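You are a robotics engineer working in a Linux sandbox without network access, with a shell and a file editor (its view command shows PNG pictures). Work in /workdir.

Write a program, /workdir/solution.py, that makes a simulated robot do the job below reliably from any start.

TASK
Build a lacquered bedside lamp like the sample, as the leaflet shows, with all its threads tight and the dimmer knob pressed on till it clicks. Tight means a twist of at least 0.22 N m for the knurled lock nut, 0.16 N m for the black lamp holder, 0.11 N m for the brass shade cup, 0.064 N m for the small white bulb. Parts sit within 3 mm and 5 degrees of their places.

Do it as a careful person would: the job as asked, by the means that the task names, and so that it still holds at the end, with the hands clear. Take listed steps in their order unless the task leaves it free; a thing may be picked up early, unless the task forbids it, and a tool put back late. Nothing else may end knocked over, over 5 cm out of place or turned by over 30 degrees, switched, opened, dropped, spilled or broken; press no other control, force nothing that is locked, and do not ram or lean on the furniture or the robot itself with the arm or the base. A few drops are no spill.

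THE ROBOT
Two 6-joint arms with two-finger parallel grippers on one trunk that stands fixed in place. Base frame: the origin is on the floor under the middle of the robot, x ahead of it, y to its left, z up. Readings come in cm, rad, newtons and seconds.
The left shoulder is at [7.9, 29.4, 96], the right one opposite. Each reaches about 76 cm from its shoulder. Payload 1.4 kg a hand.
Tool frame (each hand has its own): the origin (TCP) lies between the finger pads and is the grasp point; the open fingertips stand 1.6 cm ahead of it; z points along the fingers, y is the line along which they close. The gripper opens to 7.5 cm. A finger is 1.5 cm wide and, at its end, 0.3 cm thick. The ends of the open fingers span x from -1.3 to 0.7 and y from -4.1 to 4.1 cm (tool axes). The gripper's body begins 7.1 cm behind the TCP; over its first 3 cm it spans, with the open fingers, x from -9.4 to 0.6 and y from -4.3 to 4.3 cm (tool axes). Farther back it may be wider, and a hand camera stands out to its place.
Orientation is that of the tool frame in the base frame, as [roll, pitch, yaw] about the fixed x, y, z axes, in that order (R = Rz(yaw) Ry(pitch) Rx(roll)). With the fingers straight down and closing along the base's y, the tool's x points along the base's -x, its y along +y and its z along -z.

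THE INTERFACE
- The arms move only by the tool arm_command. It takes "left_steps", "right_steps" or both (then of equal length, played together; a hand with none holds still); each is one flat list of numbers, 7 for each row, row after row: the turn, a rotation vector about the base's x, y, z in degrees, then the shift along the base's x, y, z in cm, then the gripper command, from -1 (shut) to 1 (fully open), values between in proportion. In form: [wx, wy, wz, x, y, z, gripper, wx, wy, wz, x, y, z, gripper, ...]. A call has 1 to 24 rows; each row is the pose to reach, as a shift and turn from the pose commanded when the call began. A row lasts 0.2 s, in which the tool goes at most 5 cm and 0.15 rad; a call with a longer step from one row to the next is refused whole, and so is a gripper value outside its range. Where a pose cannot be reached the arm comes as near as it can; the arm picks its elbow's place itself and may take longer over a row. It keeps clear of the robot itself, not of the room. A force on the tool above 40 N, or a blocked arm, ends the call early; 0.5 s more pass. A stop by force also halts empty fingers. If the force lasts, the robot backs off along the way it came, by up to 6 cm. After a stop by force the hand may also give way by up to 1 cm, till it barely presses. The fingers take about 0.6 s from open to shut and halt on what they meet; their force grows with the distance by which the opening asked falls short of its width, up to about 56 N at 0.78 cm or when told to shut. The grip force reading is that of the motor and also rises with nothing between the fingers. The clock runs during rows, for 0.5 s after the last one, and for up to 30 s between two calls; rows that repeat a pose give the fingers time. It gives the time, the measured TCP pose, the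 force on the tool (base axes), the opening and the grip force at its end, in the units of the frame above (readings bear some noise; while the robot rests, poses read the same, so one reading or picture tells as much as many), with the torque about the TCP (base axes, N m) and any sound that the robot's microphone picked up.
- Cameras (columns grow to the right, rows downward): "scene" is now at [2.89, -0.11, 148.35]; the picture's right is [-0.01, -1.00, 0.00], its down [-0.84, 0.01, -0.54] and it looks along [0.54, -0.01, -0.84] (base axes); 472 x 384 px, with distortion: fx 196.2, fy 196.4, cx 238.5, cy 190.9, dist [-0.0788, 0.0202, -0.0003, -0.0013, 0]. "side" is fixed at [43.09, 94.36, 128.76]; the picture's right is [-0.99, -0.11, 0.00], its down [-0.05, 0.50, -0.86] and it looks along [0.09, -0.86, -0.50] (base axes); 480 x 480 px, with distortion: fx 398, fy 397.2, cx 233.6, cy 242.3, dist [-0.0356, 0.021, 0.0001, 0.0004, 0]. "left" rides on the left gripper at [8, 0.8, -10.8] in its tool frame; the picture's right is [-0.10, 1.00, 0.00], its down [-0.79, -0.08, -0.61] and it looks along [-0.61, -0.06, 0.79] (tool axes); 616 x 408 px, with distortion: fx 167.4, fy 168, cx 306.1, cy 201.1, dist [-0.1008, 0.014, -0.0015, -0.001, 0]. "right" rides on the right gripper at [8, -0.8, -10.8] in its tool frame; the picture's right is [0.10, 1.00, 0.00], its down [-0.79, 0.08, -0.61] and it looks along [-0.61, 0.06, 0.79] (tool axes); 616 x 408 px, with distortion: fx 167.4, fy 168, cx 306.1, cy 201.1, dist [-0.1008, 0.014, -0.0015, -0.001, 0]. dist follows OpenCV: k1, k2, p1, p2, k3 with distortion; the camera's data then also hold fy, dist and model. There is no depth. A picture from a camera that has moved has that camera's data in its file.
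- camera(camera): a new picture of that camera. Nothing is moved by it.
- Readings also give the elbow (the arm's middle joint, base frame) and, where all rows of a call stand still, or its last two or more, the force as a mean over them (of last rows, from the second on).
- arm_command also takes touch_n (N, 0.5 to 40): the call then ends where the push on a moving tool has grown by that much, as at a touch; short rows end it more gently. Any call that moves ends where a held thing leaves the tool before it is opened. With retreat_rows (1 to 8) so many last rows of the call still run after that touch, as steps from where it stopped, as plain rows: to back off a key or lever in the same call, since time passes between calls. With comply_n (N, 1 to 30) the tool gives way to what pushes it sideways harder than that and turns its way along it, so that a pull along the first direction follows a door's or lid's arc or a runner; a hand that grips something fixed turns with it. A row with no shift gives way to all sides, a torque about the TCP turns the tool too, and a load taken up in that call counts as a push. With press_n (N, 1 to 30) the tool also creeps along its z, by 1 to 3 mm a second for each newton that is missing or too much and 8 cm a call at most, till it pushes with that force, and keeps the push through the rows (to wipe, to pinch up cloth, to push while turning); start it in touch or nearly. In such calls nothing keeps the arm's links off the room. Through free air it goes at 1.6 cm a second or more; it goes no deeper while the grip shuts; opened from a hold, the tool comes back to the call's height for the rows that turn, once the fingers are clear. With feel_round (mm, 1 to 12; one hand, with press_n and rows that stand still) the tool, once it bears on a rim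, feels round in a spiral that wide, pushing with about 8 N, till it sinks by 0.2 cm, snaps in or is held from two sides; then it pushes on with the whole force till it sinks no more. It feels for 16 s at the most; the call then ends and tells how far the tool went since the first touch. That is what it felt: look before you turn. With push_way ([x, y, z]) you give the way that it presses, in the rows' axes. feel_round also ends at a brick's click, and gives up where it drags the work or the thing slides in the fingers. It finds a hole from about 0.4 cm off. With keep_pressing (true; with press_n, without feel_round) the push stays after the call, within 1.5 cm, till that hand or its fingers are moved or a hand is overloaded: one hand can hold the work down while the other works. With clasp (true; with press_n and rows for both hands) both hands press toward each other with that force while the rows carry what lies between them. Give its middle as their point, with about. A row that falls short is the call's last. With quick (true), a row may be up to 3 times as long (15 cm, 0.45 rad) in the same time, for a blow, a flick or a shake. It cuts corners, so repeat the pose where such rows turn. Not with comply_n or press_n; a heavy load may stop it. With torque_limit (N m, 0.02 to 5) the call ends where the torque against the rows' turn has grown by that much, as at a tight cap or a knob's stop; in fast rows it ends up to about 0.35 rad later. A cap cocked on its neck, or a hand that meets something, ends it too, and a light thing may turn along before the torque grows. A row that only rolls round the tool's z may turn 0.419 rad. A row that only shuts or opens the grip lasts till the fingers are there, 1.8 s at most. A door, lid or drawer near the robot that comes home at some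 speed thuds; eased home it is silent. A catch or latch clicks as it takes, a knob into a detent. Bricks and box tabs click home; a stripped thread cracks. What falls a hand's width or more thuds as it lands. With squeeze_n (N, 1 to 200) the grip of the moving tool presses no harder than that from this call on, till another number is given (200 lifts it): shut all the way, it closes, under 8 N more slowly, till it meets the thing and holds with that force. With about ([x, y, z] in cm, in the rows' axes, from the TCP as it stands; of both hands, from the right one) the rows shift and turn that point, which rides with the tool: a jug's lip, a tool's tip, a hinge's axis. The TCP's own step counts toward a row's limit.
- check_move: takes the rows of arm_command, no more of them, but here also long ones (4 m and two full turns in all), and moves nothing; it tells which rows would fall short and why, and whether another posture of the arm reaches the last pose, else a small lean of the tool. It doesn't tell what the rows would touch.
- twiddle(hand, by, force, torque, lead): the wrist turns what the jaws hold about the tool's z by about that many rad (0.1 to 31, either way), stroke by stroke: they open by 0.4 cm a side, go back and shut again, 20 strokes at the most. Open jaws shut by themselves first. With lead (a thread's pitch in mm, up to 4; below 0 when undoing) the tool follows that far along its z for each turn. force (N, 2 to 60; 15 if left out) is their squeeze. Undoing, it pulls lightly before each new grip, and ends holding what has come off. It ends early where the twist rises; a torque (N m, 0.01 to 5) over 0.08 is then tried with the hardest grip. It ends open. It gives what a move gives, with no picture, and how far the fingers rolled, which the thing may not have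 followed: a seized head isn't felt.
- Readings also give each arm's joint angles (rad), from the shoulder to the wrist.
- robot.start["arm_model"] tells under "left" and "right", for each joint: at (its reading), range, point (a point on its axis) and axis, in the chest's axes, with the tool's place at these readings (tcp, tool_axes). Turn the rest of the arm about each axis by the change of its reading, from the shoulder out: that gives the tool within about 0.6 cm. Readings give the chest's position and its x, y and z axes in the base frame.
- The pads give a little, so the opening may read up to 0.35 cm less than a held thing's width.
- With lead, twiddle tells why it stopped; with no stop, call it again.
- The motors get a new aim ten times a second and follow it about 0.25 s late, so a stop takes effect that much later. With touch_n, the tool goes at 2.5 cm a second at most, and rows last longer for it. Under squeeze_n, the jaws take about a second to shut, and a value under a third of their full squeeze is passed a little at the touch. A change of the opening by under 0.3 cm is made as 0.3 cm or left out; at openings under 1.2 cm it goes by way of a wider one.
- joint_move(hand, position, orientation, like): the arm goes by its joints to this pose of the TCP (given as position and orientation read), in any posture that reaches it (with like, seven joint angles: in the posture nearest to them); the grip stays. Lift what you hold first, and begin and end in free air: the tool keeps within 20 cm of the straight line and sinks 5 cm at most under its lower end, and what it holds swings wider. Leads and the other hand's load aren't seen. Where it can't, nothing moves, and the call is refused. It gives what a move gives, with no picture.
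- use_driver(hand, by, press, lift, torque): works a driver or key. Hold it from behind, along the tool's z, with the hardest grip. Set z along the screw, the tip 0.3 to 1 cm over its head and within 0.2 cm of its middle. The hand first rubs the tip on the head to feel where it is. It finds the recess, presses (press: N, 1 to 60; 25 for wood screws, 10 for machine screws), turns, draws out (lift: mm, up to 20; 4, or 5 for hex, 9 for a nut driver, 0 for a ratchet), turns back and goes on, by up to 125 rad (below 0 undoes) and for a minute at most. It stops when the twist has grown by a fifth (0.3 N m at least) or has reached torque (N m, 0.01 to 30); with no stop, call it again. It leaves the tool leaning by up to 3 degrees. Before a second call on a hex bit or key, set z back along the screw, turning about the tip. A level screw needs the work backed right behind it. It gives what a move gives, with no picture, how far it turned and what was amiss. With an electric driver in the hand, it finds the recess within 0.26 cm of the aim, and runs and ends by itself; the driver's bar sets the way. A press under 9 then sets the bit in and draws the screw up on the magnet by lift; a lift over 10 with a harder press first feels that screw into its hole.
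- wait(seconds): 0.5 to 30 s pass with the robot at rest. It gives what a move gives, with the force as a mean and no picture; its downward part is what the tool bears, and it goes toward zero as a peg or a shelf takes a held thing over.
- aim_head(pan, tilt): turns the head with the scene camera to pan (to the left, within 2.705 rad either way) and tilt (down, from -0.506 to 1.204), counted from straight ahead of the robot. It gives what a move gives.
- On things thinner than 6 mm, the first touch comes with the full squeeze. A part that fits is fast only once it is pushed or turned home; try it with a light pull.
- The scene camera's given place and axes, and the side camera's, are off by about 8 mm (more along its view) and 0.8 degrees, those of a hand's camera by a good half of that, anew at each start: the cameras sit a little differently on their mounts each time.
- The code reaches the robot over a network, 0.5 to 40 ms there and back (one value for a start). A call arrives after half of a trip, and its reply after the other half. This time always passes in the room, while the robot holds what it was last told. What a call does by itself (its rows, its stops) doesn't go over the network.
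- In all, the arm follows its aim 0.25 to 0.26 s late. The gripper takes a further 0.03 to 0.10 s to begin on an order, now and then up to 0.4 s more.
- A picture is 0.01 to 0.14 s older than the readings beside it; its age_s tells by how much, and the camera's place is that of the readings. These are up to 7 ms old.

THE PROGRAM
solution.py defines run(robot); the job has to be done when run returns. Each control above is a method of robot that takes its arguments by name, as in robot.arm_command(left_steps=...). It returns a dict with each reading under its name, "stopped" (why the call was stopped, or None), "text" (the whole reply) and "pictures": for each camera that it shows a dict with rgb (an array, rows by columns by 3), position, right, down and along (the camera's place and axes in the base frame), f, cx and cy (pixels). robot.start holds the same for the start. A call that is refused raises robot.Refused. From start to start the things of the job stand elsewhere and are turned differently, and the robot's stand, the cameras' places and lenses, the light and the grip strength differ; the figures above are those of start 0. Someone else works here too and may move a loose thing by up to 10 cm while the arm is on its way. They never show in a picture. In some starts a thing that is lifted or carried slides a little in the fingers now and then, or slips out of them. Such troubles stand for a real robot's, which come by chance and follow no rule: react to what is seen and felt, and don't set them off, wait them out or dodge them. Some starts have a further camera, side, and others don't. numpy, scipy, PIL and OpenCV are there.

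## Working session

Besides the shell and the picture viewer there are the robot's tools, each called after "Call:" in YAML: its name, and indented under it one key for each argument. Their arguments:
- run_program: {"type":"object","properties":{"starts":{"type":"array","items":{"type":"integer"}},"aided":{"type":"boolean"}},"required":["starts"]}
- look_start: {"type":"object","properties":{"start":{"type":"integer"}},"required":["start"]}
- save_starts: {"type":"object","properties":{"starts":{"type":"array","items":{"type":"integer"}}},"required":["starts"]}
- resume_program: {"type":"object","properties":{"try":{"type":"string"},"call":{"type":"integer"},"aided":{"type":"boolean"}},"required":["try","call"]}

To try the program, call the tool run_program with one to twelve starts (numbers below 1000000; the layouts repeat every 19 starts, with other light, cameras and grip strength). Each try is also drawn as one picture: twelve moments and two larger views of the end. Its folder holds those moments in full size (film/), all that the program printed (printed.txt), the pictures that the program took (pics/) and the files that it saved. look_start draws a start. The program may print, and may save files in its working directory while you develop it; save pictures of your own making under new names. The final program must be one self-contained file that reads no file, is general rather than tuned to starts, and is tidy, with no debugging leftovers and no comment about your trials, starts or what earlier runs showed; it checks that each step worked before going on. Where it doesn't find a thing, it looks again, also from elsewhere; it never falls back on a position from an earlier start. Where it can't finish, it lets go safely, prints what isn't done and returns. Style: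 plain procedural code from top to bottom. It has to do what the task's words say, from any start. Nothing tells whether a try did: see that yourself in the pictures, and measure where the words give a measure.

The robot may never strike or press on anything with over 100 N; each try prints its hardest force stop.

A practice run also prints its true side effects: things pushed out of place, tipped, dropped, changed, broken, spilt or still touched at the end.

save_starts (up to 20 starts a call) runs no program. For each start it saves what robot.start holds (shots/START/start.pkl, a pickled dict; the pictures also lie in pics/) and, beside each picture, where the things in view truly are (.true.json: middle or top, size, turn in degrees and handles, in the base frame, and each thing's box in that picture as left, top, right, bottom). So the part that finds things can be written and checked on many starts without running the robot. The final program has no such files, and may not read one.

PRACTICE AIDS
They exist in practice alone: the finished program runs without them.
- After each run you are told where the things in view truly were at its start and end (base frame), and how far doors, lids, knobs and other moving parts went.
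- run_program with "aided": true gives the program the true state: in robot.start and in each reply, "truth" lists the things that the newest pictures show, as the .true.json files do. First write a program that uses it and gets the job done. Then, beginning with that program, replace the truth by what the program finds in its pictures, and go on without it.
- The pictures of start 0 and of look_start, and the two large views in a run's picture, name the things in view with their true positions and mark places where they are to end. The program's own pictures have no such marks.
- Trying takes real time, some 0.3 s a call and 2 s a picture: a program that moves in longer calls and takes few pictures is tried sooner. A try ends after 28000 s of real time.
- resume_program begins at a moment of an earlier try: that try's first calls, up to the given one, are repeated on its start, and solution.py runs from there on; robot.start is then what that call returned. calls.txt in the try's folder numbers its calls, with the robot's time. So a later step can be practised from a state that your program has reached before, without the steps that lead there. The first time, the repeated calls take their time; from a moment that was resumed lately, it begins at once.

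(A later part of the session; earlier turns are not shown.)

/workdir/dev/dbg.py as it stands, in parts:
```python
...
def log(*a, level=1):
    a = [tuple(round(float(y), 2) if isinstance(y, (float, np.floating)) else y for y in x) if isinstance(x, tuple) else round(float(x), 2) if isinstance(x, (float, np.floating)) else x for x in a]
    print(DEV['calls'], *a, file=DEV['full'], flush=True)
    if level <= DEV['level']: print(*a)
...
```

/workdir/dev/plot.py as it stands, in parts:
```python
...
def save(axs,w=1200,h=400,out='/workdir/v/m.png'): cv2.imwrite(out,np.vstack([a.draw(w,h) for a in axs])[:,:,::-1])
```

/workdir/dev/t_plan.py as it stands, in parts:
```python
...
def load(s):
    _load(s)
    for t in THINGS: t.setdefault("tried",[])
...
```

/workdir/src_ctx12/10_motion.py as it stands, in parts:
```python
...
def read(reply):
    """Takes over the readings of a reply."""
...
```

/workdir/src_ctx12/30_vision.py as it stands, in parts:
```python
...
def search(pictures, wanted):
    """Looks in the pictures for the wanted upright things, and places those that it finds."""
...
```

```bash
cd /workdir && for s in 98 108; do echo "== $s"; awk '/checkpoint cup/{f=1} /checkpoint bulb/{f=0} f' runs/031_start$s/full.txt | grep -vE "settle|follow|lamp|stroke|absent|via|watch|down" | cut -c1-200 | head -70; done
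```

```text
== 98
814 == checkpoint cup 12 call 814 t 1388.6 real 4398
814   pick bulb 13 right -14 -123.04 4.58 4.06 [48.98 -9.75 75.3 ] [-0.31 -0.95  0.  ]
818   bulb 2.3 [ 47.96 -12.89  75.3 ] (array([ 47.08, -12.86,  75.3 ]), -123.15) [-0.74  4.95 17.71]
818 TROUBLE bulb 13 1409.3 the right arm cannot reach along its way
853   pick bulb 13 right 18 39.03 4.45 4.61 [49.31 -9.84 75.3 ] [-0.44 -0.9   0.  ]
855   bulb 2.23 [ 47.86 -12.8   75.3 ] (array([ 47.33, -12.45,  75.3 ]), -122.46) [ -3.94 -10.51  13.38]
857   low None [0. 0.]
863   gripped 2.52 23.5 [-2.75  0.    2.14] [ 0.95  0.   -0.31]
865   lifted (0.25, 17) 2.52 [ 0.  0.  0. -0.  0. -0.]
865   setting bulb 13 right lean -71.94 (array([ 42., -15.,  74.]), 18.06, -67.37) 3.1
874   pick bulb 13 right -10 95.26 4.45 3.25 [ 43.35 -18.26  75.3 ] [-0.39  0.92  0.  ]
877   bulb 2.69 [ 42.07 -15.22  75.3 ] (array([ 41.63, -14.08,  75.3 ]), 109.62) [ 3.23 -4.85 17.08]
878    >> 878 arm_command ['the right forearm leant on something, up to 6 N']
879   low None [0. 0.]
880    >> 880 arm_command ['the right forearm leant on something, up to 6 N']
881    >> 881 arm_command ['the right forearm leant on something, up to 5 N']
882    >> 882 arm_command ['the right forearm leant on something, up to 5 N']
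883    >> 883 arm_command ['the right forearm leant on something, up to 5 N']
884    >> 884 arm_command ['the right forearm leant on something, up to 5 N']
885    >> 885 arm_command ['the right forearm leant on something, up to 5 N']
886    >> 886 arm_command ['the right forearm leant on something, up to 5 N']
887    >> 887 arm_command ['the right forearm leant on something, up to 5 N']
888    >> 888 arm_command ['the right forearm leant on something, up to 5 N']
889    >> 889 arm_command ['the right forearm leant on something, up to 6 N']
890    >> 890 arm_command ['the right forearm leant on something, up to 7 N']
891    >> 891 arm_command ['the right forearm leant on something, up to 7 N']
892    >> 892 arm_command ['the right forearm leant on something, up to 7 N']
893    >> 893 arm_command ['the right forearm leant on something, up to 7 N']
894    >> 894 arm_command ['the right forearm leant on something, up to 7 N']
895    >> 895 arm_command ['the right forearm leant on something, up to 7 N']
896    >> 896 arm_command ['the right forearm leant on something, up to 7 N']
897    >> 897 arm_command ['the right forearm leant on something, up to 7 N']
898    >> 898 arm_command ['the right forearm leant on something, up to 7 N']
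899    >> 899 arm_command ['the right forearm leant on something, up to 7 N']
900    >> 900 arm_command ['the right forearm leant on something, up to 7 N']
901    >> 901 arm_command ['the right forearm leant on something, up to 7 N']
902    >> 902 arm_command ['the right forearm leant on something, up to 7 N']
903    >> 903 arm_command ['the right forearm leant on something, up to 7 N']
904    >> 904 arm_command ['the right forearm leant on something, up to 7 N']
904   gripped 2.56 22.5 [3.2  0.   1.92] [-0.99  0.   -0.16]
905    >> 905 arm_command ['the right forearm leant on something, up to 6 N']
906   lifted (0.37, 39) 2.56 [ 0.02  0.12  0.08 -0.    0.02  0.03]
913   over (0.55, 48) (0.75, 31) (0.31, 41) None [ 0.05  0.15  0.04 -0.01  0.04  0.03] [49.   -0.59] 0.32 [0.02 0.02]
922   sunk [-0.02 -0.    0.19] 32.07 
923   sunk [-0.1  -0.04  0.19] 28.92 
924   sunk [-0.2  -0.13  0.17] 31.99 
925   sunk [-0.32 -0.2   0.13] 27.42 
926   sunk [-0.45 -0.32  0.13] 30.37 
927   pulled 1.43
930   over (0.41, 47) (0.83, 31) (0.25, 41) None [ 0.09  0.14 -0.09 -0.01  0.06  0.02] [48.99 -0.52] 0.42 [0.01 0.01]
940   over (0.3, 46) (0.81, 31) (0.28, 40) None [ 0.09  0.14 -0.09 -0.01  0.06  0.02] [48.99 -0.52] 0.13 [-0.01 -0.  ]
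942   sunk [-0.04 -0.11  0.28] 21.03 
943   sunk [-0.07 -0.07  0.56] 15.1 
944   rest [-0.06 -0.1  -0.01] [0.02 0.01] 22.62 
949   pulled 0.23
950   after pull 
1013    free [0.11 0.1  0.09 0.07 0.02 0.11 0.06 0.11 0.09]
1028    tight bulb 13 1089 45 6 [ 0.02 -0.01  0.03  0.1   0.08  0.11  0.11  0.11  0.15  0.33  0.34] 
== 108
851 == checkpoint cup 12 call 851 t 1470.0 real 4431
851   pick bulb 13 right -14 -10.56 4.45 0.34 [ 34.93 -22.5   75.3 ] [1.   0.07 0.  ]
854   bulb 1.63 [ 38.22 -22.27  75.3 ] (array([ 33.06, -20.67,  75.3 ]), -12.0) [-5.   -1.   18.21]
854   pick bulb 13 right -14 -35.2 4.45 0.88 [ 29.54 -19.93  75.3 ] [ 0.98 -0.21  0.  ]
856   bulb 1.22 [ 32.76 -20.61  75.3 ] (array([ 32.97, -20.47,  75.3 ]), 176.0) [-4.89  0.06 17.96]
856   pick bulb 13 right 2 -20.92 4.45 3.38 [ 36.56 -20.72  75.3 ] [-1.    0.07  0.  ]
858   bulb 1.44 [ 33.27 -20.49  75.3 ] (array([ 32.53, -15.29,  75.3 ]), 16.0) [-8.47 -0.3  16.08]
858   pick bulb 13 right -14 -14.76 4.45 2.86 [ 29.07 -16.28  75.3 ] [0.96 0.28 0.  ]
860   bulb 1.34 [ 32.24 -15.37  75.3 ] (array([ 32.65, -19.65,  75.3 ]), -36.0) [-4.49 -2.21 18.2 ]
860   pick bulb 13 right -14 -63.74 4.45 2.66 [ 29.74 -17.53  75.3 ] [ 0.81 -0.59  0.  ]
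862   bulb 1.38 [ 32.4  -19.47  75.3 ] (array([ 32.36, -14.09,  75.3 ]), -51.57) [-4.56  2.24 17.87]
862   pick bulb 13 left 14 8.13 3.65 5.58 [ 30.12 -11.27  75.3 ] [ 0.62 -0.78  0.  ]
866   bulb 1.27 [ 32.17 -13.86  75.3 ] (array([ 35.74, -16.83,  75.3 ]), 108.0) [-5.76  8.28 13.91]
866   pick bulb 13 right -14 90.45 4.45 2.52 [ 36.85 -20.25  75.3 ] [-0.31  0.95  0.  ]
871   bulb 2.47 [ 35.83 -17.12  75.3 ] (array([ 38.42, -21.86,  75.3 ]), 17.57) [ 2.36 -4.65 18.  ]
871 TROUBLE bulb 13 1542.8 no hand gets a good hold of the bulb
904   pick bulb 13 right -14 -10.46 4.45 1.7 [ 35.07 -22.51  75.3 ] [1.   0.07 0.  ]
906   bulb 1.62 [ 38.36 -22.28  75.3 ] (array([ 33.23, -20.59,  75.3 ]), -8.12) [-4.71 -1.31 18.03]
906   pick bulb 13 right -26 -30.9 4.45 3.34 [ 29.67 -20.08  75.3 ] [ 0.99 -0.14  0.  ]
908   bulb 1.29 [ 32.93 -20.54  75.3 ] (array([ 32.73, -20.99,  75.3 ]), -176.0) [-2.01 -0.75 18.97]
908   pick bulb 13 right 10 -13.01 4.45 4.81 [ 36.32 -20.74  75.3 ] [-1.   -0.07  0.  ]
910   bulb 1.38 [ 33.03 -20.97  75.3 ] (array([ 31.84, -16.27,  75.3 ]), 44.0) [-9.97 -1.59 14.85]
910   pick bulb 13 right -14 18.19 4.45 1.59 [ 29.25 -18.77  75.3 ] [0.72 0.69 0.  ]
912   bulb 1.37 [ 31.62 -16.48  75.3 ] (array([ 33.01, -21.32,  75.3 ]), 158.09) [-2.98 -4.18 18.27]
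912   pick bulb 13 right 22 -35.51 4.45 5.06 [ 36.35 -22.67  75.3 ] [-0.93  0.37  0.  ]
914   bulb 1.86 [ 33.29 -21.44  75.3 ] (array([ 38.49, -22.09,  75.3 ]), 12.71) [-11.74   3.78  12.66]
914   pick bulb 13 right -26 -1.11 4.45 2.63 [ 34.98 -22.88  75.3 ] [0.98 0.22 0.  ]
916   bulb 1.9 [ 38.19 -22.16  75.3 ] (array([ 38.55, -21.86,  75.3 ]), 17.18) [-1.66 -1.05 19.03]
918   low None [0. 0.]
923   gripped 2.58 24.1 [2.68 0.   2.45] [-0.9   0.   -0.43]
925   lifted (0.59, 39) 2.58 [ 0.07 -0.02 -0.03  0.   -0.01 -0.01]
932   over (0.6, 43) (0.85, 31) (0.44, 41) None [ 0.03 -0.06  0.01  0.01  0.   -0.01] [54.79  0.61] 0.31 [0.01 0.02]
937   sunk [-0.07 -0.02  0.22] 33.33 
938   sunk [-0.07 -0.03  0.24] 32.85 
939   sunk [-0.1  -0.01  0.24] 37.42 
940   sunk [-0.1  -0.04  0.25] 36.8 
941   sunk [-0.1  -0.03  0.26] 37.85 
942   pulled 1.53
945   over (0.51, 43) (0.82, 31) (0.33, 40) None [ 0.06 -0.07 -0.04  0.01  0.02 -0.02] [54.82  0.62] 0.13 [0.03 0.03]
951   sunk [ 0.06 -0.08  0.22] 33.93 
952   sunk [ 0.06 -0.13  0.23] 32.84 
953   sunk [ 0.03 -0.12  0.24] 38.56 
954   sunk [ 0.02 -0.13  0.25] 37.38 
955   sunk [ 0.01 -0.12  0.25] 38.01 
956   pulled 1.5
959   over (0.45, 43) (0.86, 31) (0.33, 40) None [ 0.06 -0.08 -0.11  0.01  0.03 -0.02] [54.8   0.59] 0.18 [0.03 0.03]
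961   sunk [-0.11  0.13  0.17] 36.34 
962   sunk [-0.12  0.1   0.17] 35.41 
963   sunk [-0.13  0.07  0.17] 39.09 
964   sunk [-0.16  0.05  0.19] 37.4 
965   sunk [-0.17  0.08  0.19] 38.94 
966   pulled 1.28
970   over (0.37, 32) (0.87, 31) (0.37, 32) None [ 0.03 -0.07 -0.13  0.01  0.03 -0.02] [54.8   0.61] 0.25 [0.01 0.01]
982   sunk [-0.13 -0.16  0.1 ] 35.49 
983   sunk [-0.17 -0.14  0.11] 34.41 
984   sunk [-0.17 -0.17  0.11] 38.34 
985   sunk [-0.18 -0.21  0.12] 36.94 
986   sunk [-0.23 -0.17  0.11] 37.66 
987   pulled 1.27
990   over (0.49, 44) (0.87, 31) (0.33, 40) None [ 0.06 -0.06 -0.09  0.01  0.04 -0.02] [54.81  0.62] 0.45 [-0.02 -0.  ]
999   over (0.37, 44) (0.86, 31) (0.38, 40) None [ 0.04 -0.06 -0.11  0.01  0.04 -0.02] [54.81  0.62] 0.05 [0.01 0.01]
1008   sunk [ 0.12 -0.03  0.29] 30.26 
1009   rest [ 0.1  -0.05 -0.3 ] [0.01 0.02] 36.17 
1010   rest [ 0.08 -0.04 -0.28] [0.01 0.02] 35.17 
1011   rest [ 0.05 -0.03 -0.26] [0.01 0.02] 35.0 
1016   pulled 0.12
1017   after pull 
1080    free [0.18 0.1  0.15 0.09 0.08 0.09 0.1  0.11 0.12]
1094    tight bulb 13 1086 42 12 [-0.05  0.02  0.    0.07  0.07  0.14  0.15  0.16  0.33  0.32] 
```

```bash
cd /workdir && grep -c "leant" runs/031_*/full.txt runs/027_*/full.txt | grep -v ":0"; grep -h ">>" runs/031_*/full.txt | sed -E 's/^[0-9]+ +>> [0-9]+ //; s/[0-9.]+/N/g' | sort | uniq -c | sort -rn | cut -c1-260; for d in runs/027_start*; do echo "== $d"; awk '/checkpoint neck/{f=1} /checkpoint nut/{f=0} f' $d/full.txt | grep -E "stroke|window|tight" | tail -3 | sed -E 's/ +/ /g' | cut -c1-260; done
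```

```text
runs/031_start98/full.txt:27
     27 arm_command ['the right forearm leant on something, up to N N']
     12 arm_command ['heard: snap']
      7 arm_command ['heard: thud']
      1 arm_command ['stopped in row N (left hand): the held thing left the tool; the commanded pose is now the measured one']
      1 arm_command ["right hand out of reach, approached as far as the arm can: row N (row N: the arm can't take that pose from this posture; short by N cm and N rad)"]
== runs/027_start1
564 stroke 975.2 2070 [54.52 -0.13] 2.78 0.17 [-8.9 -0.3 -0.8] [([54.9, -0.1, 92.2], -85.0, 0)]
570 stroke 986.1 2124 [54.51 -0.15] 2.78 0.15 [ 7.6 -6.4 -0.5] [([54.9, -0.1, 92.1], -138.0, 0)]
600 tight nut 10 2169 45 9 [0.05 0.09 0.11 0.1 0.16 0.12 0.08 0.15 0.2 0.24 0.28 0.33 0.41 0.49] [([54.8, -0.1, 92.1], 178.0, 0)]
== runs/027_start10
== runs/027_start11
508 stroke 842.5 2070 [49.1 5.2] 2.81 0.19 [-6.3 -0.7 0.8] [([50.0, 5.0, 92.2], -83.0, 0)]
514 stroke 852.7 2124 [49.1 5.21] 2.81 0.19 [ 3.9 -3.3 -0.1] [([50.0, 5.0, 92.1], -137.0, 0)]
542 tight nut 10 2166 42 9 [0.03 0.06 0.04 0.07 0.11 0.11 0.21 0.19 0.33 0.29 0.38 0.44] [([49.9, 5.0, 92.1], -178.0, 0)]
== runs/027_start12
521 stroke 887.8 2124 [49.51 -0.58] 2.81 0.16 [3.5 1.8 0.7] [([50.0, 0.0, 92.1], 108.0, 0)]
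560 window 2196 [0.09 0.11 0.13 0.16 0.14 0.13 0.1 0.09 0.17 0.09 0.19 0.21 0.17 0.27 0.19 0.22 0.25 0.22 0.24 0.35 0.17 0.18 0.28] [([50.0, 0.0, 92.1], 37.0, 0)]
573 tight nut 10 2223 27 15 [0.3 0.32 0.23 0.28 0.33 0.29 0.34 0.37] [([50.0, 0.0, 92.1], 11.0, 0)]
== runs/027_start15
491 stroke 835.9 2070 [55.48 9.9 ] 2.81 0.16 [-6.3 -3.1 -0.2] [([55.0, 10.0, 92.2], 70.0, 0)]
497 stroke 846.8 2124 [55.47 9.89] 2.79 0.14 [ 5.9 -2.9 0.3] [([55.0, 10.0, 92.1], 16.0, 0)]
524 tight nut 10 2160 36 6 [0.07 0.06 0.08 0.07 0.09 0.2 0.21 0.25 0.31 0.36 0.41] [([55.0, 10.0, 92.1], -19.0, 0)]
== runs/027_start2
580 stroke 995.9 2124 [50.13 -0.11] 2.8 0.16 [ 2.6 1.5 -0.9] [([50.0, 0.0, 92.1], -108.0, 0)]
619 window 2196 [0.12 0.12 0.1 0.13 0.12 0.12 0.14 0.22 0.14 0.14 0.17 0.21 0.22 0.23 0.18 0.22 0.26 0.22 0.23 0.29 0.25 0.19 0.18] [([50.0, 0.0, 92.1], -179.0, 0)]
631 tight nut 10 2220 24 9 [0.27 0.29 0.27 0.31 0.33 0.36 0.38] [([50.0, 0.0, 92.1], 159.0, 0)]
== runs/027_start3
517 stroke 889.3 2124 [49.03 -0.61] 2.84 0.15 [4.5 1.9 0. ] [([50.1, -0.4, 92.1], -36.0, 0)]
554 window 2196 [0.02 0. 0.06 0.07 0.1 0.06 0.08 0.1 0.12 0.16 0.15 0.12 0.15 0.14 0.17 0.27 0.19 0.19 0.18 0.15 0.18] [([50.1, -0.4, 92.1], -107.0, 0)]
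570 tight nut 10 2232 36 12 [0.2 0.16 0.19 0.23 0.25 0.26 0.31 0.3 0.3 0.43 0.35] [([50.1, -0.4, 92.1], -142.0, 0)]
== runs/027_start4
574 stroke 984.2 2070 [54.46 0.21] 2.81 0.2 [-3.3 -7.7 0.1] [([55.0, 0.0, 92.1], -56.0, 0)]
580 stroke 995.0 2124 [54.47 0.22] 2.81 0.19 [ 6.1 2.7 -0.9] [([55.0, 0.0, 92.1], -107.0, 0)]
602 tight nut 10 2145 21 9 [0.17 0.24 0.3 0.29 0.4 0.46] [([55.0, 0.0, 92.1], -127.0, 0)]
== runs/027_start6
489 stroke 847.7 2124 [43.89 4.87] 2.8 0.15 [ 4.3 2.8 -0.4] [([45.0, 5.0, 92.1], -171.0, 0)]
526 window 2196 [0.03 0.03 0.09 0.09 0.1 0.14 0.09 0.12 0.14 0.18 0.21 0.2 0.25 0.18 0.26 0.14 0.21 0.21 0.24 0.22 0.23] [([45.0, 5.1, 92.1], 117.0, 0)]
540 tight nut 10 2226 30 6 [0.23 0.18 0.28 0.25 0.26 0.24 0.32 0.38 0.35] [([45.0, 5.1, 92.1], 89.0, 0)]
== runs/027_start7
587 stroke 980.2 2070 [48.87 4.6 ] 2.8 0.15 [-3.4 -6.8 -0.8] [([50.0, 5.0, 92.1], 131.0, 0)]
593 stroke 990.5 2124 [48.87 4.59] 2.8 0.18 [2.9 2.7 1. ] [([50.0, 5.0, 92.1], 78.0, 0)]
616 tight nut 10 2148 24 3 [0.06 0.08 0.18 0.21 0.26 0.41 0.5 ] [([50.0, 5.0, 92.1], 55.0, 0)]
== runs/027_start8
683 stroke 1187.2 2124 [43.94 5.25] 2.82 0.15 [ 3.8 2.7 -0.5] [([45.0, 4.9, 92.1], 44.0, 0)]
720 window 2196 [0. 0.02 0.09 0.07 0.13 0.15 0.12 0.12 0.15 0.17 0.15 0.14 0.17 0.2 0.22 0.25 0.33 0.21 0.27 0.17 0.26] [([45.0, 4.9, 92.1], -27.0, 0)]
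736 tight nut 10 2232 36 18 [0.25 0.22 0.23 0.26 0.33 0.29 0.36 0.34 0.34 0.39 0.38] [([45.0, 5.0, 92.1], -61.0, 0)]
== runs/027_start9
466 stroke 778.7 2070 [49.06 5.16] 2.82 0.24 [-2.7 -7.5 0.4] [([50.0, 5.0, 92.1], -85.0, 0)]
472 stroke 789.0 2124 [49.05 5.15] 2.82 0.25 [4.3 2.9 0.2] [([50.0, 5.0, 92.1], -139.0, 0)]
493 tight nut 10 2142 18 6 [0.25 0.22 0.31 0.42 0.5 ] [([50.0, 5.0, 92.1], -155.0, 0)]
```

```bash
cd /workdir && ls runs/031_start98/o087* runs/031_start98/o09[01]* runs/031_start108/o085* runs/031_start108/o086* ; python3 - <<'E'
from PIL import Image
import glob
fs=['runs/031_start98/o0877r.jpg','runs/031_start98/o0879r.jpg','runs/031_start108/o0854r.jpg','runs/031_start108/o0856r.jpg']
ims=[Image.open(f).resize((800,530)) for f in fs]
W=Image.new('RGB',(1600,1060))
for k,i in enumerate(ims): W.paste(i,(k%2*800,k//2*530))
W.save('v/m.png')
E
```

```text
runs/031_start108/o0851l.jpg
runs/031_start108/o0854r.jpg
runs/031_start108/o0856r.jpg
runs/031_start108/o0858r.jpg
runs/031_start108/o0860r.jpg
runs/031_start108/o0862r.jpg
runs/031_start108/o0866l.jpg
runs/031_start98/o0877r.jpg
runs/031_start98/o0879r.jpg
runs/031_start98/o0906r.jpg
runs/031_start98/o0913l.jpg
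runs/031_start98/o0913r.jpg
```

View /workdir/v/m.png

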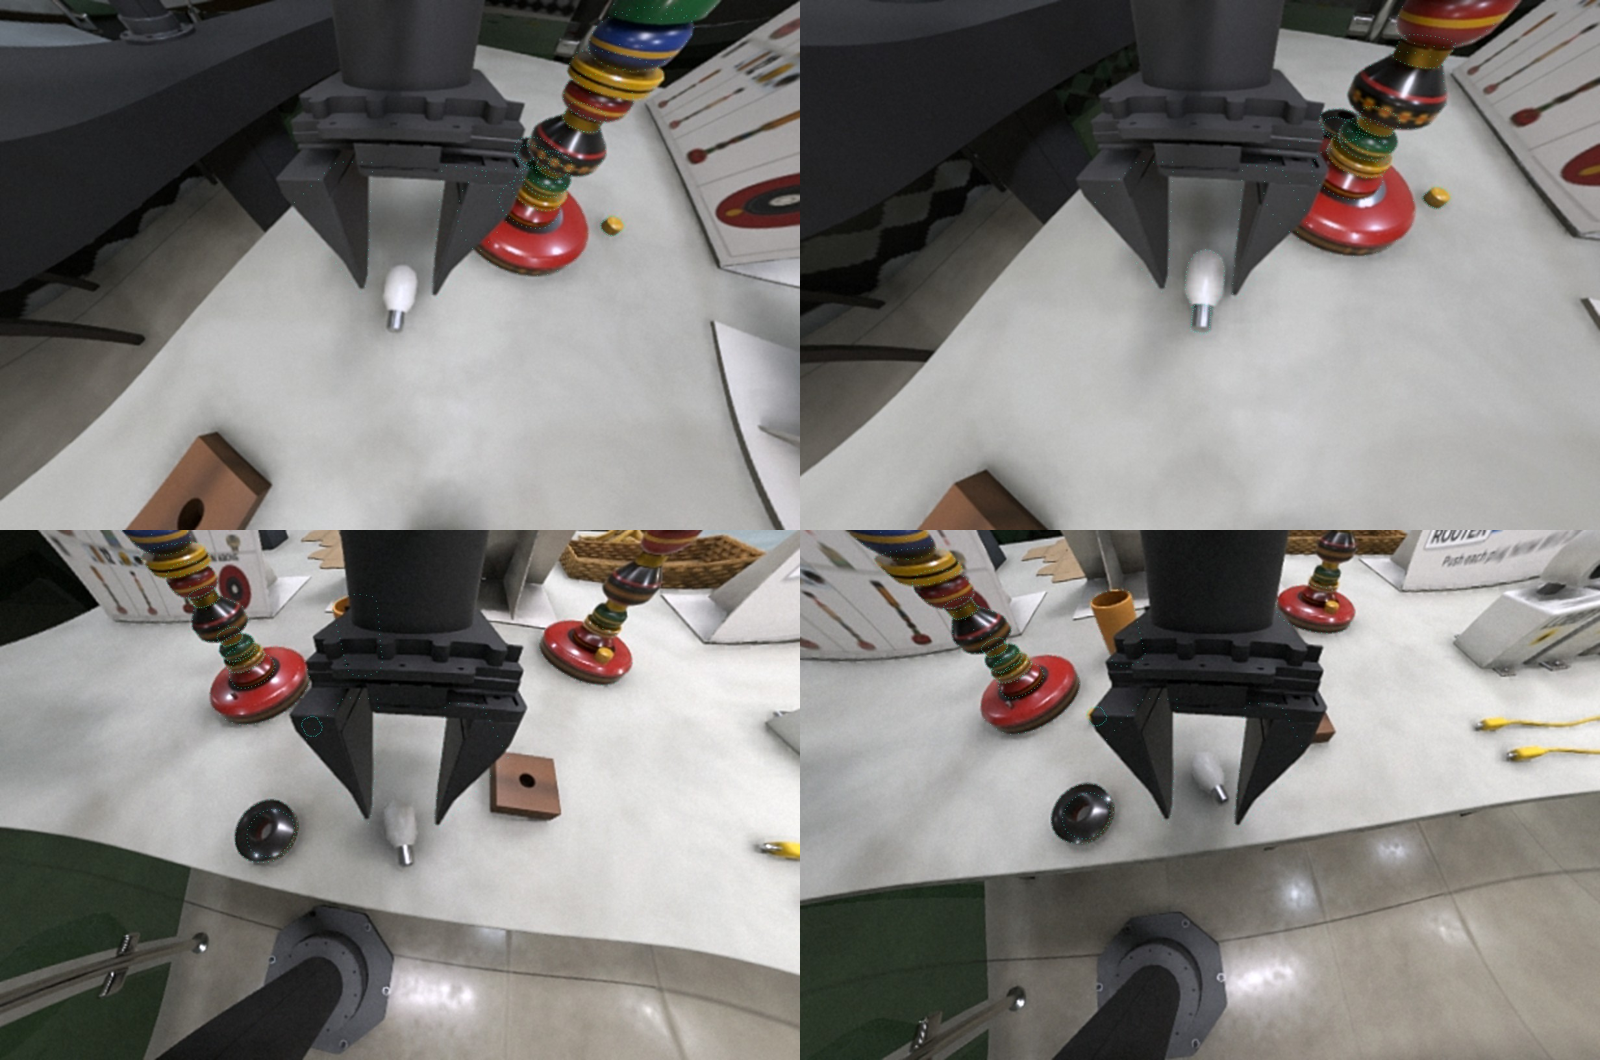

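```bash
cd /workdir && cat > dev/t_nut.py <<'E'
import pickle,sys,glob,re,numpy as np
for d in sys.argv[1:]:
    txt=open(d+'/full.txt').read()
    m=re.search(r'checkpoint neck \d+ call (\d+)',txt); n=re.search(r'checkpoint nut \d+ call (\d+)',txt)
    if not (m and n): continue
    a,b=int(m.group(1)),int(n.group(1))
    L=pickle.load(open(d+'/log.pkl','rb'))
    print('==',d,re.search(r'tight nut.*?\[',txt).group(0))
    rows=[]
    for c,name,kw,r,_ in L:
        if a-2<=c<=b+1 and name=='camera' and kw['camera']=='scene' and r.get('truth') or (c in (a,a-1) and r.get('truth')):
            T=r['truth']; T=T['things'] if isinstance(T,dict) else T
            g=lambda w:[(t['centre'][2],int(t['yaw']),t['tilt']) for t in T if w in t['name']]
            rows.append(f"{c} nut {g('nut')} neck {g('neck')} blue {g('blue')} red {g('red bead')} vase {g('vase')} cone {g('cone')}")
    for r in rows[:1]+rows[-5:]: print('  ',r)
E
python3 dev/t_nut.py runs/027_start{12,2,3,6,8,1,11,15,4,7,9}; ls runs | tr '\n' ' '
```

```text
== runs/027_start12 tight nut 10 2223 27 15 [
   355 nut [(74.4, 8, 0)] neck [(91.0, 48, 0)] blue [(89.4, 92, 0)] red [(86.7, -46, 0)] vase [(83.4, -92, 0)] cone [(77.4, 144, 0)]
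   509 nut [(92.2, -90, 0)] neck [(91.0, -148, 0)] blue [(89.4, 92, 0)] red [(86.7, -46, 0)] vase [(83.4, -92, 0)] cone [(77.4, 144, 0)]
   515 nut [(92.1, 162, 0)] neck [(91.0, -139, 0)] blue [(89.4, 92, 0)] red [(86.7, -46, 0)] vase [(83.4, -92, 0)] cone [(77.4, 144, 0)]
   521 nut [(92.1, 108, 0)] neck [(91.0, -129, 0)] blue [(89.4, 92, 0)] red [(86.7, -46, 0)] vase [(83.4, -93, 0)] cone [(77.4, 144, 0)]
   560 nut [(92.1, 37, 0)] neck [(90.9, -162, 0)] blue [(89.4, 63, 0)] red [(86.7, -67, 0)] vase [(83.4, -106, 0)] cone [(77.4, 142, 0)]
   573 nut [(92.1, 11, 0)] neck [(90.9, -178, 0)] blue [(89.3, 49, 0)] red [(86.6, -78, 0)] vase [(83.4, -114, 0)] cone [(77.4, 141, 0)]
== runs/027_start2 tight nut 10 2220 24 9 [
   420 nut [(74.4, -130, 0)] neck [(91.0, -111, 0)] blue [(89.4, 122, 0)] red [(86.7, 150, 0)] vase [(83.4, 39, 0)] cone [(77.4, 73, 0)]
   568 nut [(92.2, 53, 0)] neck [(91.0, 81, 0)] blue [(89.4, 123, 0)] red [(86.7, 150, 0)] vase [(83.4, 39, 0)] cone [(77.4, 73, 0)]
   574 nut [(92.1, -55, 0)] neck [(91.0, 117, 0)] blue [(89.4, 123, 0)] red [(86.7, 150, 0)] vase [(83.4, 39, 0)] cone [(77.4, 73, 0)]
   580 nut [(92.1, -108, 0)] neck [(91.0, 130, 0)] blue [(89.4, 122, 0)] red [(86.7, 149, 0)] vase [(83.4, 39, 0)] cone [(77.4, 73, 0)]
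   619 nut [(92.1, -179, 0)] neck [(90.9, 95, 0)] blue [(89.3, 91, 0)] red [(86.7, 126, 0)] vase [(83.4, 23, 0)] cone [(77.4, 71, 0)]
   631 nut [(92.1, 159, 0)] neck [(90.9, 80, 0)] blue [(89.3, 77, 0)] red [(86.6, 115, 0)] vase [(83.4, 14, 0)] cone [(77.4, 70, 0)]
== runs/027_start3 tight nut 10 2232 36 12 [
   323 nut [(74.4, -18, 0)] neck [(91.0, 147, 0)] blue [(89.4, 165, 0)] red [(86.7, 35, 0)] vase [(83.4, -102, 0)] cone [(77.4, 69, 0)]
   505 nut [(92.2, 126, 0)] neck [(91.0, -136, 0)] blue [(89.4, 162, 0)] red [(86.7, 32, 0)] vase [(83.4, -105, 0)] cone [(77.4, 65, 0)]
   511 nut [(92.2, 18, 0)] neck [(91.0, -117, 0)] blue [(89.4, 162, 0)] red [(86.7, 32, 0)] vase [(83.4, -105, 0)] cone [(77.4, 65, 0)]
   517 nut [(92.1, -36, 0)] neck [(91.0, -107, 0)] blue [(89.4, 162, 0)] red [(86.7, 32, 0)] vase [(83.4, -105, 0)] cone [(77.4, 65, 0)]
   554 nut [(92.1, -107, 0)] neck [(91.0, -134, 0)] blue [(89.4, 139, 0)] red [(86.7, 16, 0)] vase [(83.4, -115, 0)] cone [(77.4, 64, 0)]
   570 nut [(92.1, -142, 0)] neck [(90.9, -156, 0)] blue [(89.3, 119, 0)] red [(86.7, 0, 0)] vase [(83.4, -127, 0)] cone [(77.4, 63, 0)]
== runs/027_start6 tight nut 10 2226 30 6 [
   322 nut [(74.4, 103, 0)] neck [(91.0, -74, 0)] blue [(89.4, -78, 0)] red [(86.7, -23, 0)] vase [(83.4, 136, 0)] cone [(77.4, 1, 0)]
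   477 nut [(92.2, -10, 0)] neck [(91.0, 89, 0)] blue [(89.4, -77, 0)] red [(86.7, -23, 0)] vase [(83.4, 136, 0)] cone [(77.4, 1, 0)]
   483 nut [(92.2, -117, 0)] neck [(91.0, 109, 0)] blue [(89.4, -77, 0)] red [(86.7, -23, 0)] vase [(83.4, 136, 0)] cone [(77.4, 1, 0)]
   489 nut [(92.1, -171, 0)] neck [(91.0, 121, 0)] blue [(89.4, -78, 0)] red [(86.7, -23, 0)] vase [(83.4, 136, 0)] cone [(77.4, 1, 0)]
   526 nut [(92.1, 117, 0)] neck [(91.0, 94, 0)] blue [(89.4, -102, 0)] red [(86.7, -39, 0)] vase [(83.4, 125, 0)] cone [(77.4, -1, 0)]
   540 nut [(92.1, 89, 0)] neck [(90.9, 76, 0)] blue [(89.3, -118, 0)] red [(86.7, -52, 0)] vase [(83.4, 115, 0)] cone [(77.4, -2, 0)]
== runs/027_start8 tight nut 10 2232 36 18 [
   405 nut [(74.4, -102, 0)] neck [(91.0, -37, 0)] blue [(89.4, 42, 0)] red [(86.7, 38, 0)] vase [(83.4, 112, 0)] cone [(77.4, 117, 0)]
   671 nut [(92.2, -153, 0)] neck [(91.0, 37, 0)] blue [(89.4, 41, 0)] red [(86.7, 38, 0)] vase [(83.4, 112, 0)] cone [(77.4, 116, 0)]
   677 nut [(92.1, 98, 0)] neck [(91.0, 48, 0)] blue [(89.4, 41, 0)] red [(86.7, 38, 0)] vase [(83.4, 112, 0)] cone [(77.4, 116, 0)]
   683 nut [(92.1, 44, 0)] neck [(91.0, 55, 0)] blue [(89.4, 41, 0)] red [(86.7, 37, 0)] vase [(83.4, 111, 0)] cone [(77.4, 116, 0)]
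   720 nut [(92.1, -27, 0)] neck [(90.9, 26, 0)] blue [(89.4, 16, 0)] red [(86.7, 20, 0)] vase [(83.4, 101, 0)] cone [(77.4, 115, 0)]
   736 nut [(92.1, -61, 0)] neck [(90.9, 3, 0)] blue [(89.3, -4, 0)] red [(86.7, 4, 0)] vase [(83.4, 88, 0)] cone [(77.4, 113, 0)]
== runs/027_start1 tight nut 10 2169 45 9 [
   406 nut [(74.4, 151, 0)] neck [(91.0, -42, 0)] blue [(89.4, 131, 0)] red [(86.7, 165, 0)] vase [(83.4, -5, 0)] cone [(77.4, -134, 0)]
   552 nut [(92.2, 132, 0)] neck [(91.0, 61, 0)] blue [(89.4, 131, 0)] red [(86.7, 164, 0)] vase [(83.4, -6, 0)] cone [(77.4, -136, 0)]
   558 nut [(92.2, 23, 0)] neck [(91.0, 81, 0)] blue [(89.4, 131, 0)] red [(86.7, 164, 0)] vase [(83.4, -6, 0)] cone [(77.4, -136, 0)]
   564 nut [(92.2, -85, 0)] neck [(91.0, 107, 0)] blue [(89.4, 131, 0)] red [(86.7, 164, 0)] vase [(83.4, -6, 0)] cone [(77.4, -136, 0)]
   570 nut [(92.1, -138, 0)] neck [(91.0, 116, 0)] blue [(89.4, 131, 0)] red [(86.7, 164, 0)] vase [(83.4, -6, 0)] cone [(77.4, -136, 0)]
   600 nut [(92.1, 178, 0)] neck [(91.0, 101, 0)] blue [(89.4, 119, 0)] red [(86.7, 157, 0)] vase [(83.4, -9, 0)] cone [(77.4, -137, 0)]
== runs/027_start11 tight nut 10 2166 42 9 [
   305 nut [(74.4, -160, 0)] neck [(91.0, -18, 0)] blue [(89.4, 41, 0)] red [(86.7, -47, 0)] vase [(83.4, 85, 0)] cone [(77.4, 50, 0)]
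   496 nut [(92.2, 133, 0)] neck [(91.0, 128, 0)] blue [(89.4, 43, 0)] red [(86.7, -47, 0)] vase [(83.4, 84, 0)] cone [(77.4, 50, 0)]
   502 nut [(92.2, 24, 0)] neck [(91.0, 157, 0)] blue [(89.4, 43, 0)] red [(86.7, -47, 0)] vase [(83.4, 84, 0)] cone [(77.4, 50, 0)]
   508 nut [(92.2, -83, 0)] neck [(91.0, -174, 0)] blue [(89.4, 43, 0)] red [(86.7, -47, 0)] vase [(83.4, 84, 0)] cone [(77.4, 50, 0)]
   514 nut [(92.1, -137, 0)] neck [(91.0, -157, 0)] blue [(89.4, 43, 0)] red [(86.7, -47, 0)] vase [(83.4, 84, 0)] cone [(77.4, 50, 0)]
   542 nut [(92.1, -178, 0)] neck [(91.0, -170, 0)] blue [(89.4, 32, 0)] red [(86.7, -54, 0)] vase [(83.4, 81, 0)] cone [(77.4, 49, 0)]
== runs/027_start15 tight nut 10 2160 36 6 [
   342 nut [(74.4, -59, 0)] neck [(91.0, -91, 0)] blue [(89.4, -166, 0)] red [(86.7, 123, 0)] vase [(83.4, 126, 0)] cone [(77.4, -54, 0)]
   479 nut [(92.2, -74, 0)] neck [(91.0, 77, 0)] blue [(89.4, -164, 0)] red [(86.7, 122, 0)] vase [(83.4, 126, 0)] cone [(77.4, -54, 0)]
   485 nut [(92.2, 178, 0)] neck [(91.0, 99, 0)] blue [(89.4, -164, 0)] red [(86.7, 122, 0)] vase [(83.4, 126, 0)] cone [(77.4, -54, 0)]
   491 nut [(92.2, 70, 0)] neck [(91.0, 134, 0)] blue [(89.4, -164, 0)] red [(86.7, 122, 0)] vase [(83.4, 126, 0)] cone [(77.4, -54, 0)]
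   497 nut [(92.1, 16, 0)] neck [(91.0, 165, 0)] blue [(89.4, -164, 0)] red [(86.7, 122, 0)] vase [(83.4, 126, 0)] cone [(77.4, -54, 0)]
   524 nut [(92.1, -19, 0)] neck [(91.0, 154, 0)] blue [(89.4, -173, 0)] red [(86.7, 117, 0)] vase [(83.4, 124, 0)] cone [(77.4, -54, 0)]
== runs/027_start4 tight nut 10 2145 21 9 [
   385 nut [(74.4, -175, 0)] neck [(91.0, 8, 0)] blue [(89.4, 3, 0)] red [(86.7, 61, 0)] vase [(83.4, 10, 0)] cone [(77.4, -172, 0)]
   562 nut [(92.2, 160, 0)] neck [(91.0, -126, 0)] blue [(89.4, -119, 0)] red [(86.7, -144, 0)] vase [(83.4, 4, 0)] cone [(77.4, -172, 0)]
   568 nut [(92.2, 52, 0)] neck [(91.0, -87, 0)] blue [(89.4, -117, 0)] red [(86.7, -144, 0)] vase [(83.4, 4, 0)] cone [(77.4, -172, 0)]
   574 nut [(92.1, -56, 0)] neck [(91.0, -51, 0)] blue [(89.4, -115, 0)] red [(86.7, -144, 0)] vase [(83.4, 4, 0)] cone [(77.4, -172, 0)]
   580 nut [(92.1, -107, 0)] neck [(91.0, -19, 0)] blue [(89.4, -116, 0)] red [(86.7, -145, 0)] vase [(83.4, 3, 0)] cone [(77.4, -172, 0)]
   602 nut [(92.1, -127, 0)] neck [(91.0, -26, 0)] blue [(89.4, -122, 0)] red [(86.7, -148, 0)] vase [(83.4, 2, 0)] cone [(77.4, -172, 0)]
== runs/027_start7 tight nut 10 2148 24 3 [
   440 nut [(74.4, 13, 0)] neck [(91.0, 9, 0)] blue [(89.4, -125, 0)] red [(86.7, -139, 0)] vase [(83.4, 152, 0)] cone [(77.4, -177, 0)]
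   575 nut [(92.2, -13, 0)] neck [(91.0, 126, 0)] blue [(89.4, -124, 0)] red [(86.7, -139, 0)] vase [(83.4, 152, 0)] cone [(77.4, -177, 0)]
   581 nut [(92.2, -121, 0)] neck [(91.0, 153, 0)] blue [(89.4, -124, 0)] red [(86.7, -139, 0)] vase [(83.4, 152, 0)] cone [(77.4, -177, 0)]
   587 nut [(92.1, 131, 0)] neck [(91.0, 163, 0)] blue [(89.4, -122, 0)] red [(86.7, -139, 0)] vase [(83.4, 152, 0)] cone [(77.4, -178, 0)]
   593 nut [(92.1, 78, 0)] neck [(91.0, -170, 0)] blue [(89.4, -122, 0)] red [(86.7, -140, 0)] vase [(83.4, 152, 0)] cone [(77.4, -178, 0)]
   616 nut [(92.1, 55, 0)] neck [(91.0, -179, 0)] blue [(89.4, -129, 0)] red [(86.7, -144, 0)] vase [(83.4, 151, 0)] cone [(77.4, -178, 0)]
== runs/027_start9 tight nut 10 2142 18 6 [
   304 nut [(74.4, -159, 0)] neck [(91.0, -179, 0)] blue [(89.4, 55, 0)] red [(86.7, 134, 0)] vase [(83.4, -137, 0)] cone [(77.4, 97, 0)]
   454 nut [(92.2, 131, 0)] neck [(91.0, -31, 0)] blue [(89.4, 54, 0)] red [(86.7, 134, 0)] vase [(83.4, -137, 0)] cone [(77.4, 96, 0)]
   460 nut [(92.2, 23, 0)] neck [(91.0, -20, 0)] blue [(89.4, 54, 0)] red [(86.7, 134, 0)] vase [(83.4, -137, 0)] cone [(77.4, 96, 0)]
   466 nut [(92.1, -85, 0)] neck [(91.0, 14, 0)] blue [(89.4, 54, 0)] red [(86.7, 134, 0)] vase [(83.4, -137, 0)] cone [(77.4, 96, 0)]
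   472 nut [(92.1, -139, 0)] neck [(91.0, 21, 0)] blue [(89.4, 54, 0)] red [(86.7, 134, 0)] vase [(83.4, -137, 0)] cone [(77.4, 96, 0)]
   493 nut [(92.1, -155, 0)] neck [(91.0, 15, 0)] blue [(89.4, 49, 0)] red [(86.7, 131, 0)] vase [(83.4, -139, 0)] cone [(77.4, 96, 0)]
002_start0 003_start0 004_start0 005_start0 006_start0 007_start1 008_start0 009_start1 009_start10 009_start11 009_start12 009_start2 009_start3 009_start4 009_start5 009_start6 009_start7 009_start8 009_start9 010_start0 011_start0 012_start0 013_start0 014_start0 015_start0 016_start0 017_start0 017_start2 017_start3 017_start5 017_start6 017_start7 018_start0 019_start0 020_start0 021_start0 022_start0 022_start10 022_start2 022_start3 022_start6 022_start7 023_start0 023_start11 023_start13 023_start2 023_start3 023_start5 023_start6 023_start8 024_start0 024_start13 024_start14 024_start15 024_start16 024_start17 024_start18 024_start5 025_start0 025_start1 025_start2 025_start3 026_start15 027_start1 027_start10 027_start11 027_start12 027_start15 027_start2 027_start3 027_start4 027_start6 027_start7 027_start8 027_start9 028_start15 029_start15 029_start34 030_start15 030_start34 030_start53 031_start100 031_start102 031_start104 031_start105 031_start108 031_start109 031_start110 031_start111 031_start112 031_start113 031_start95 031_start98 
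```

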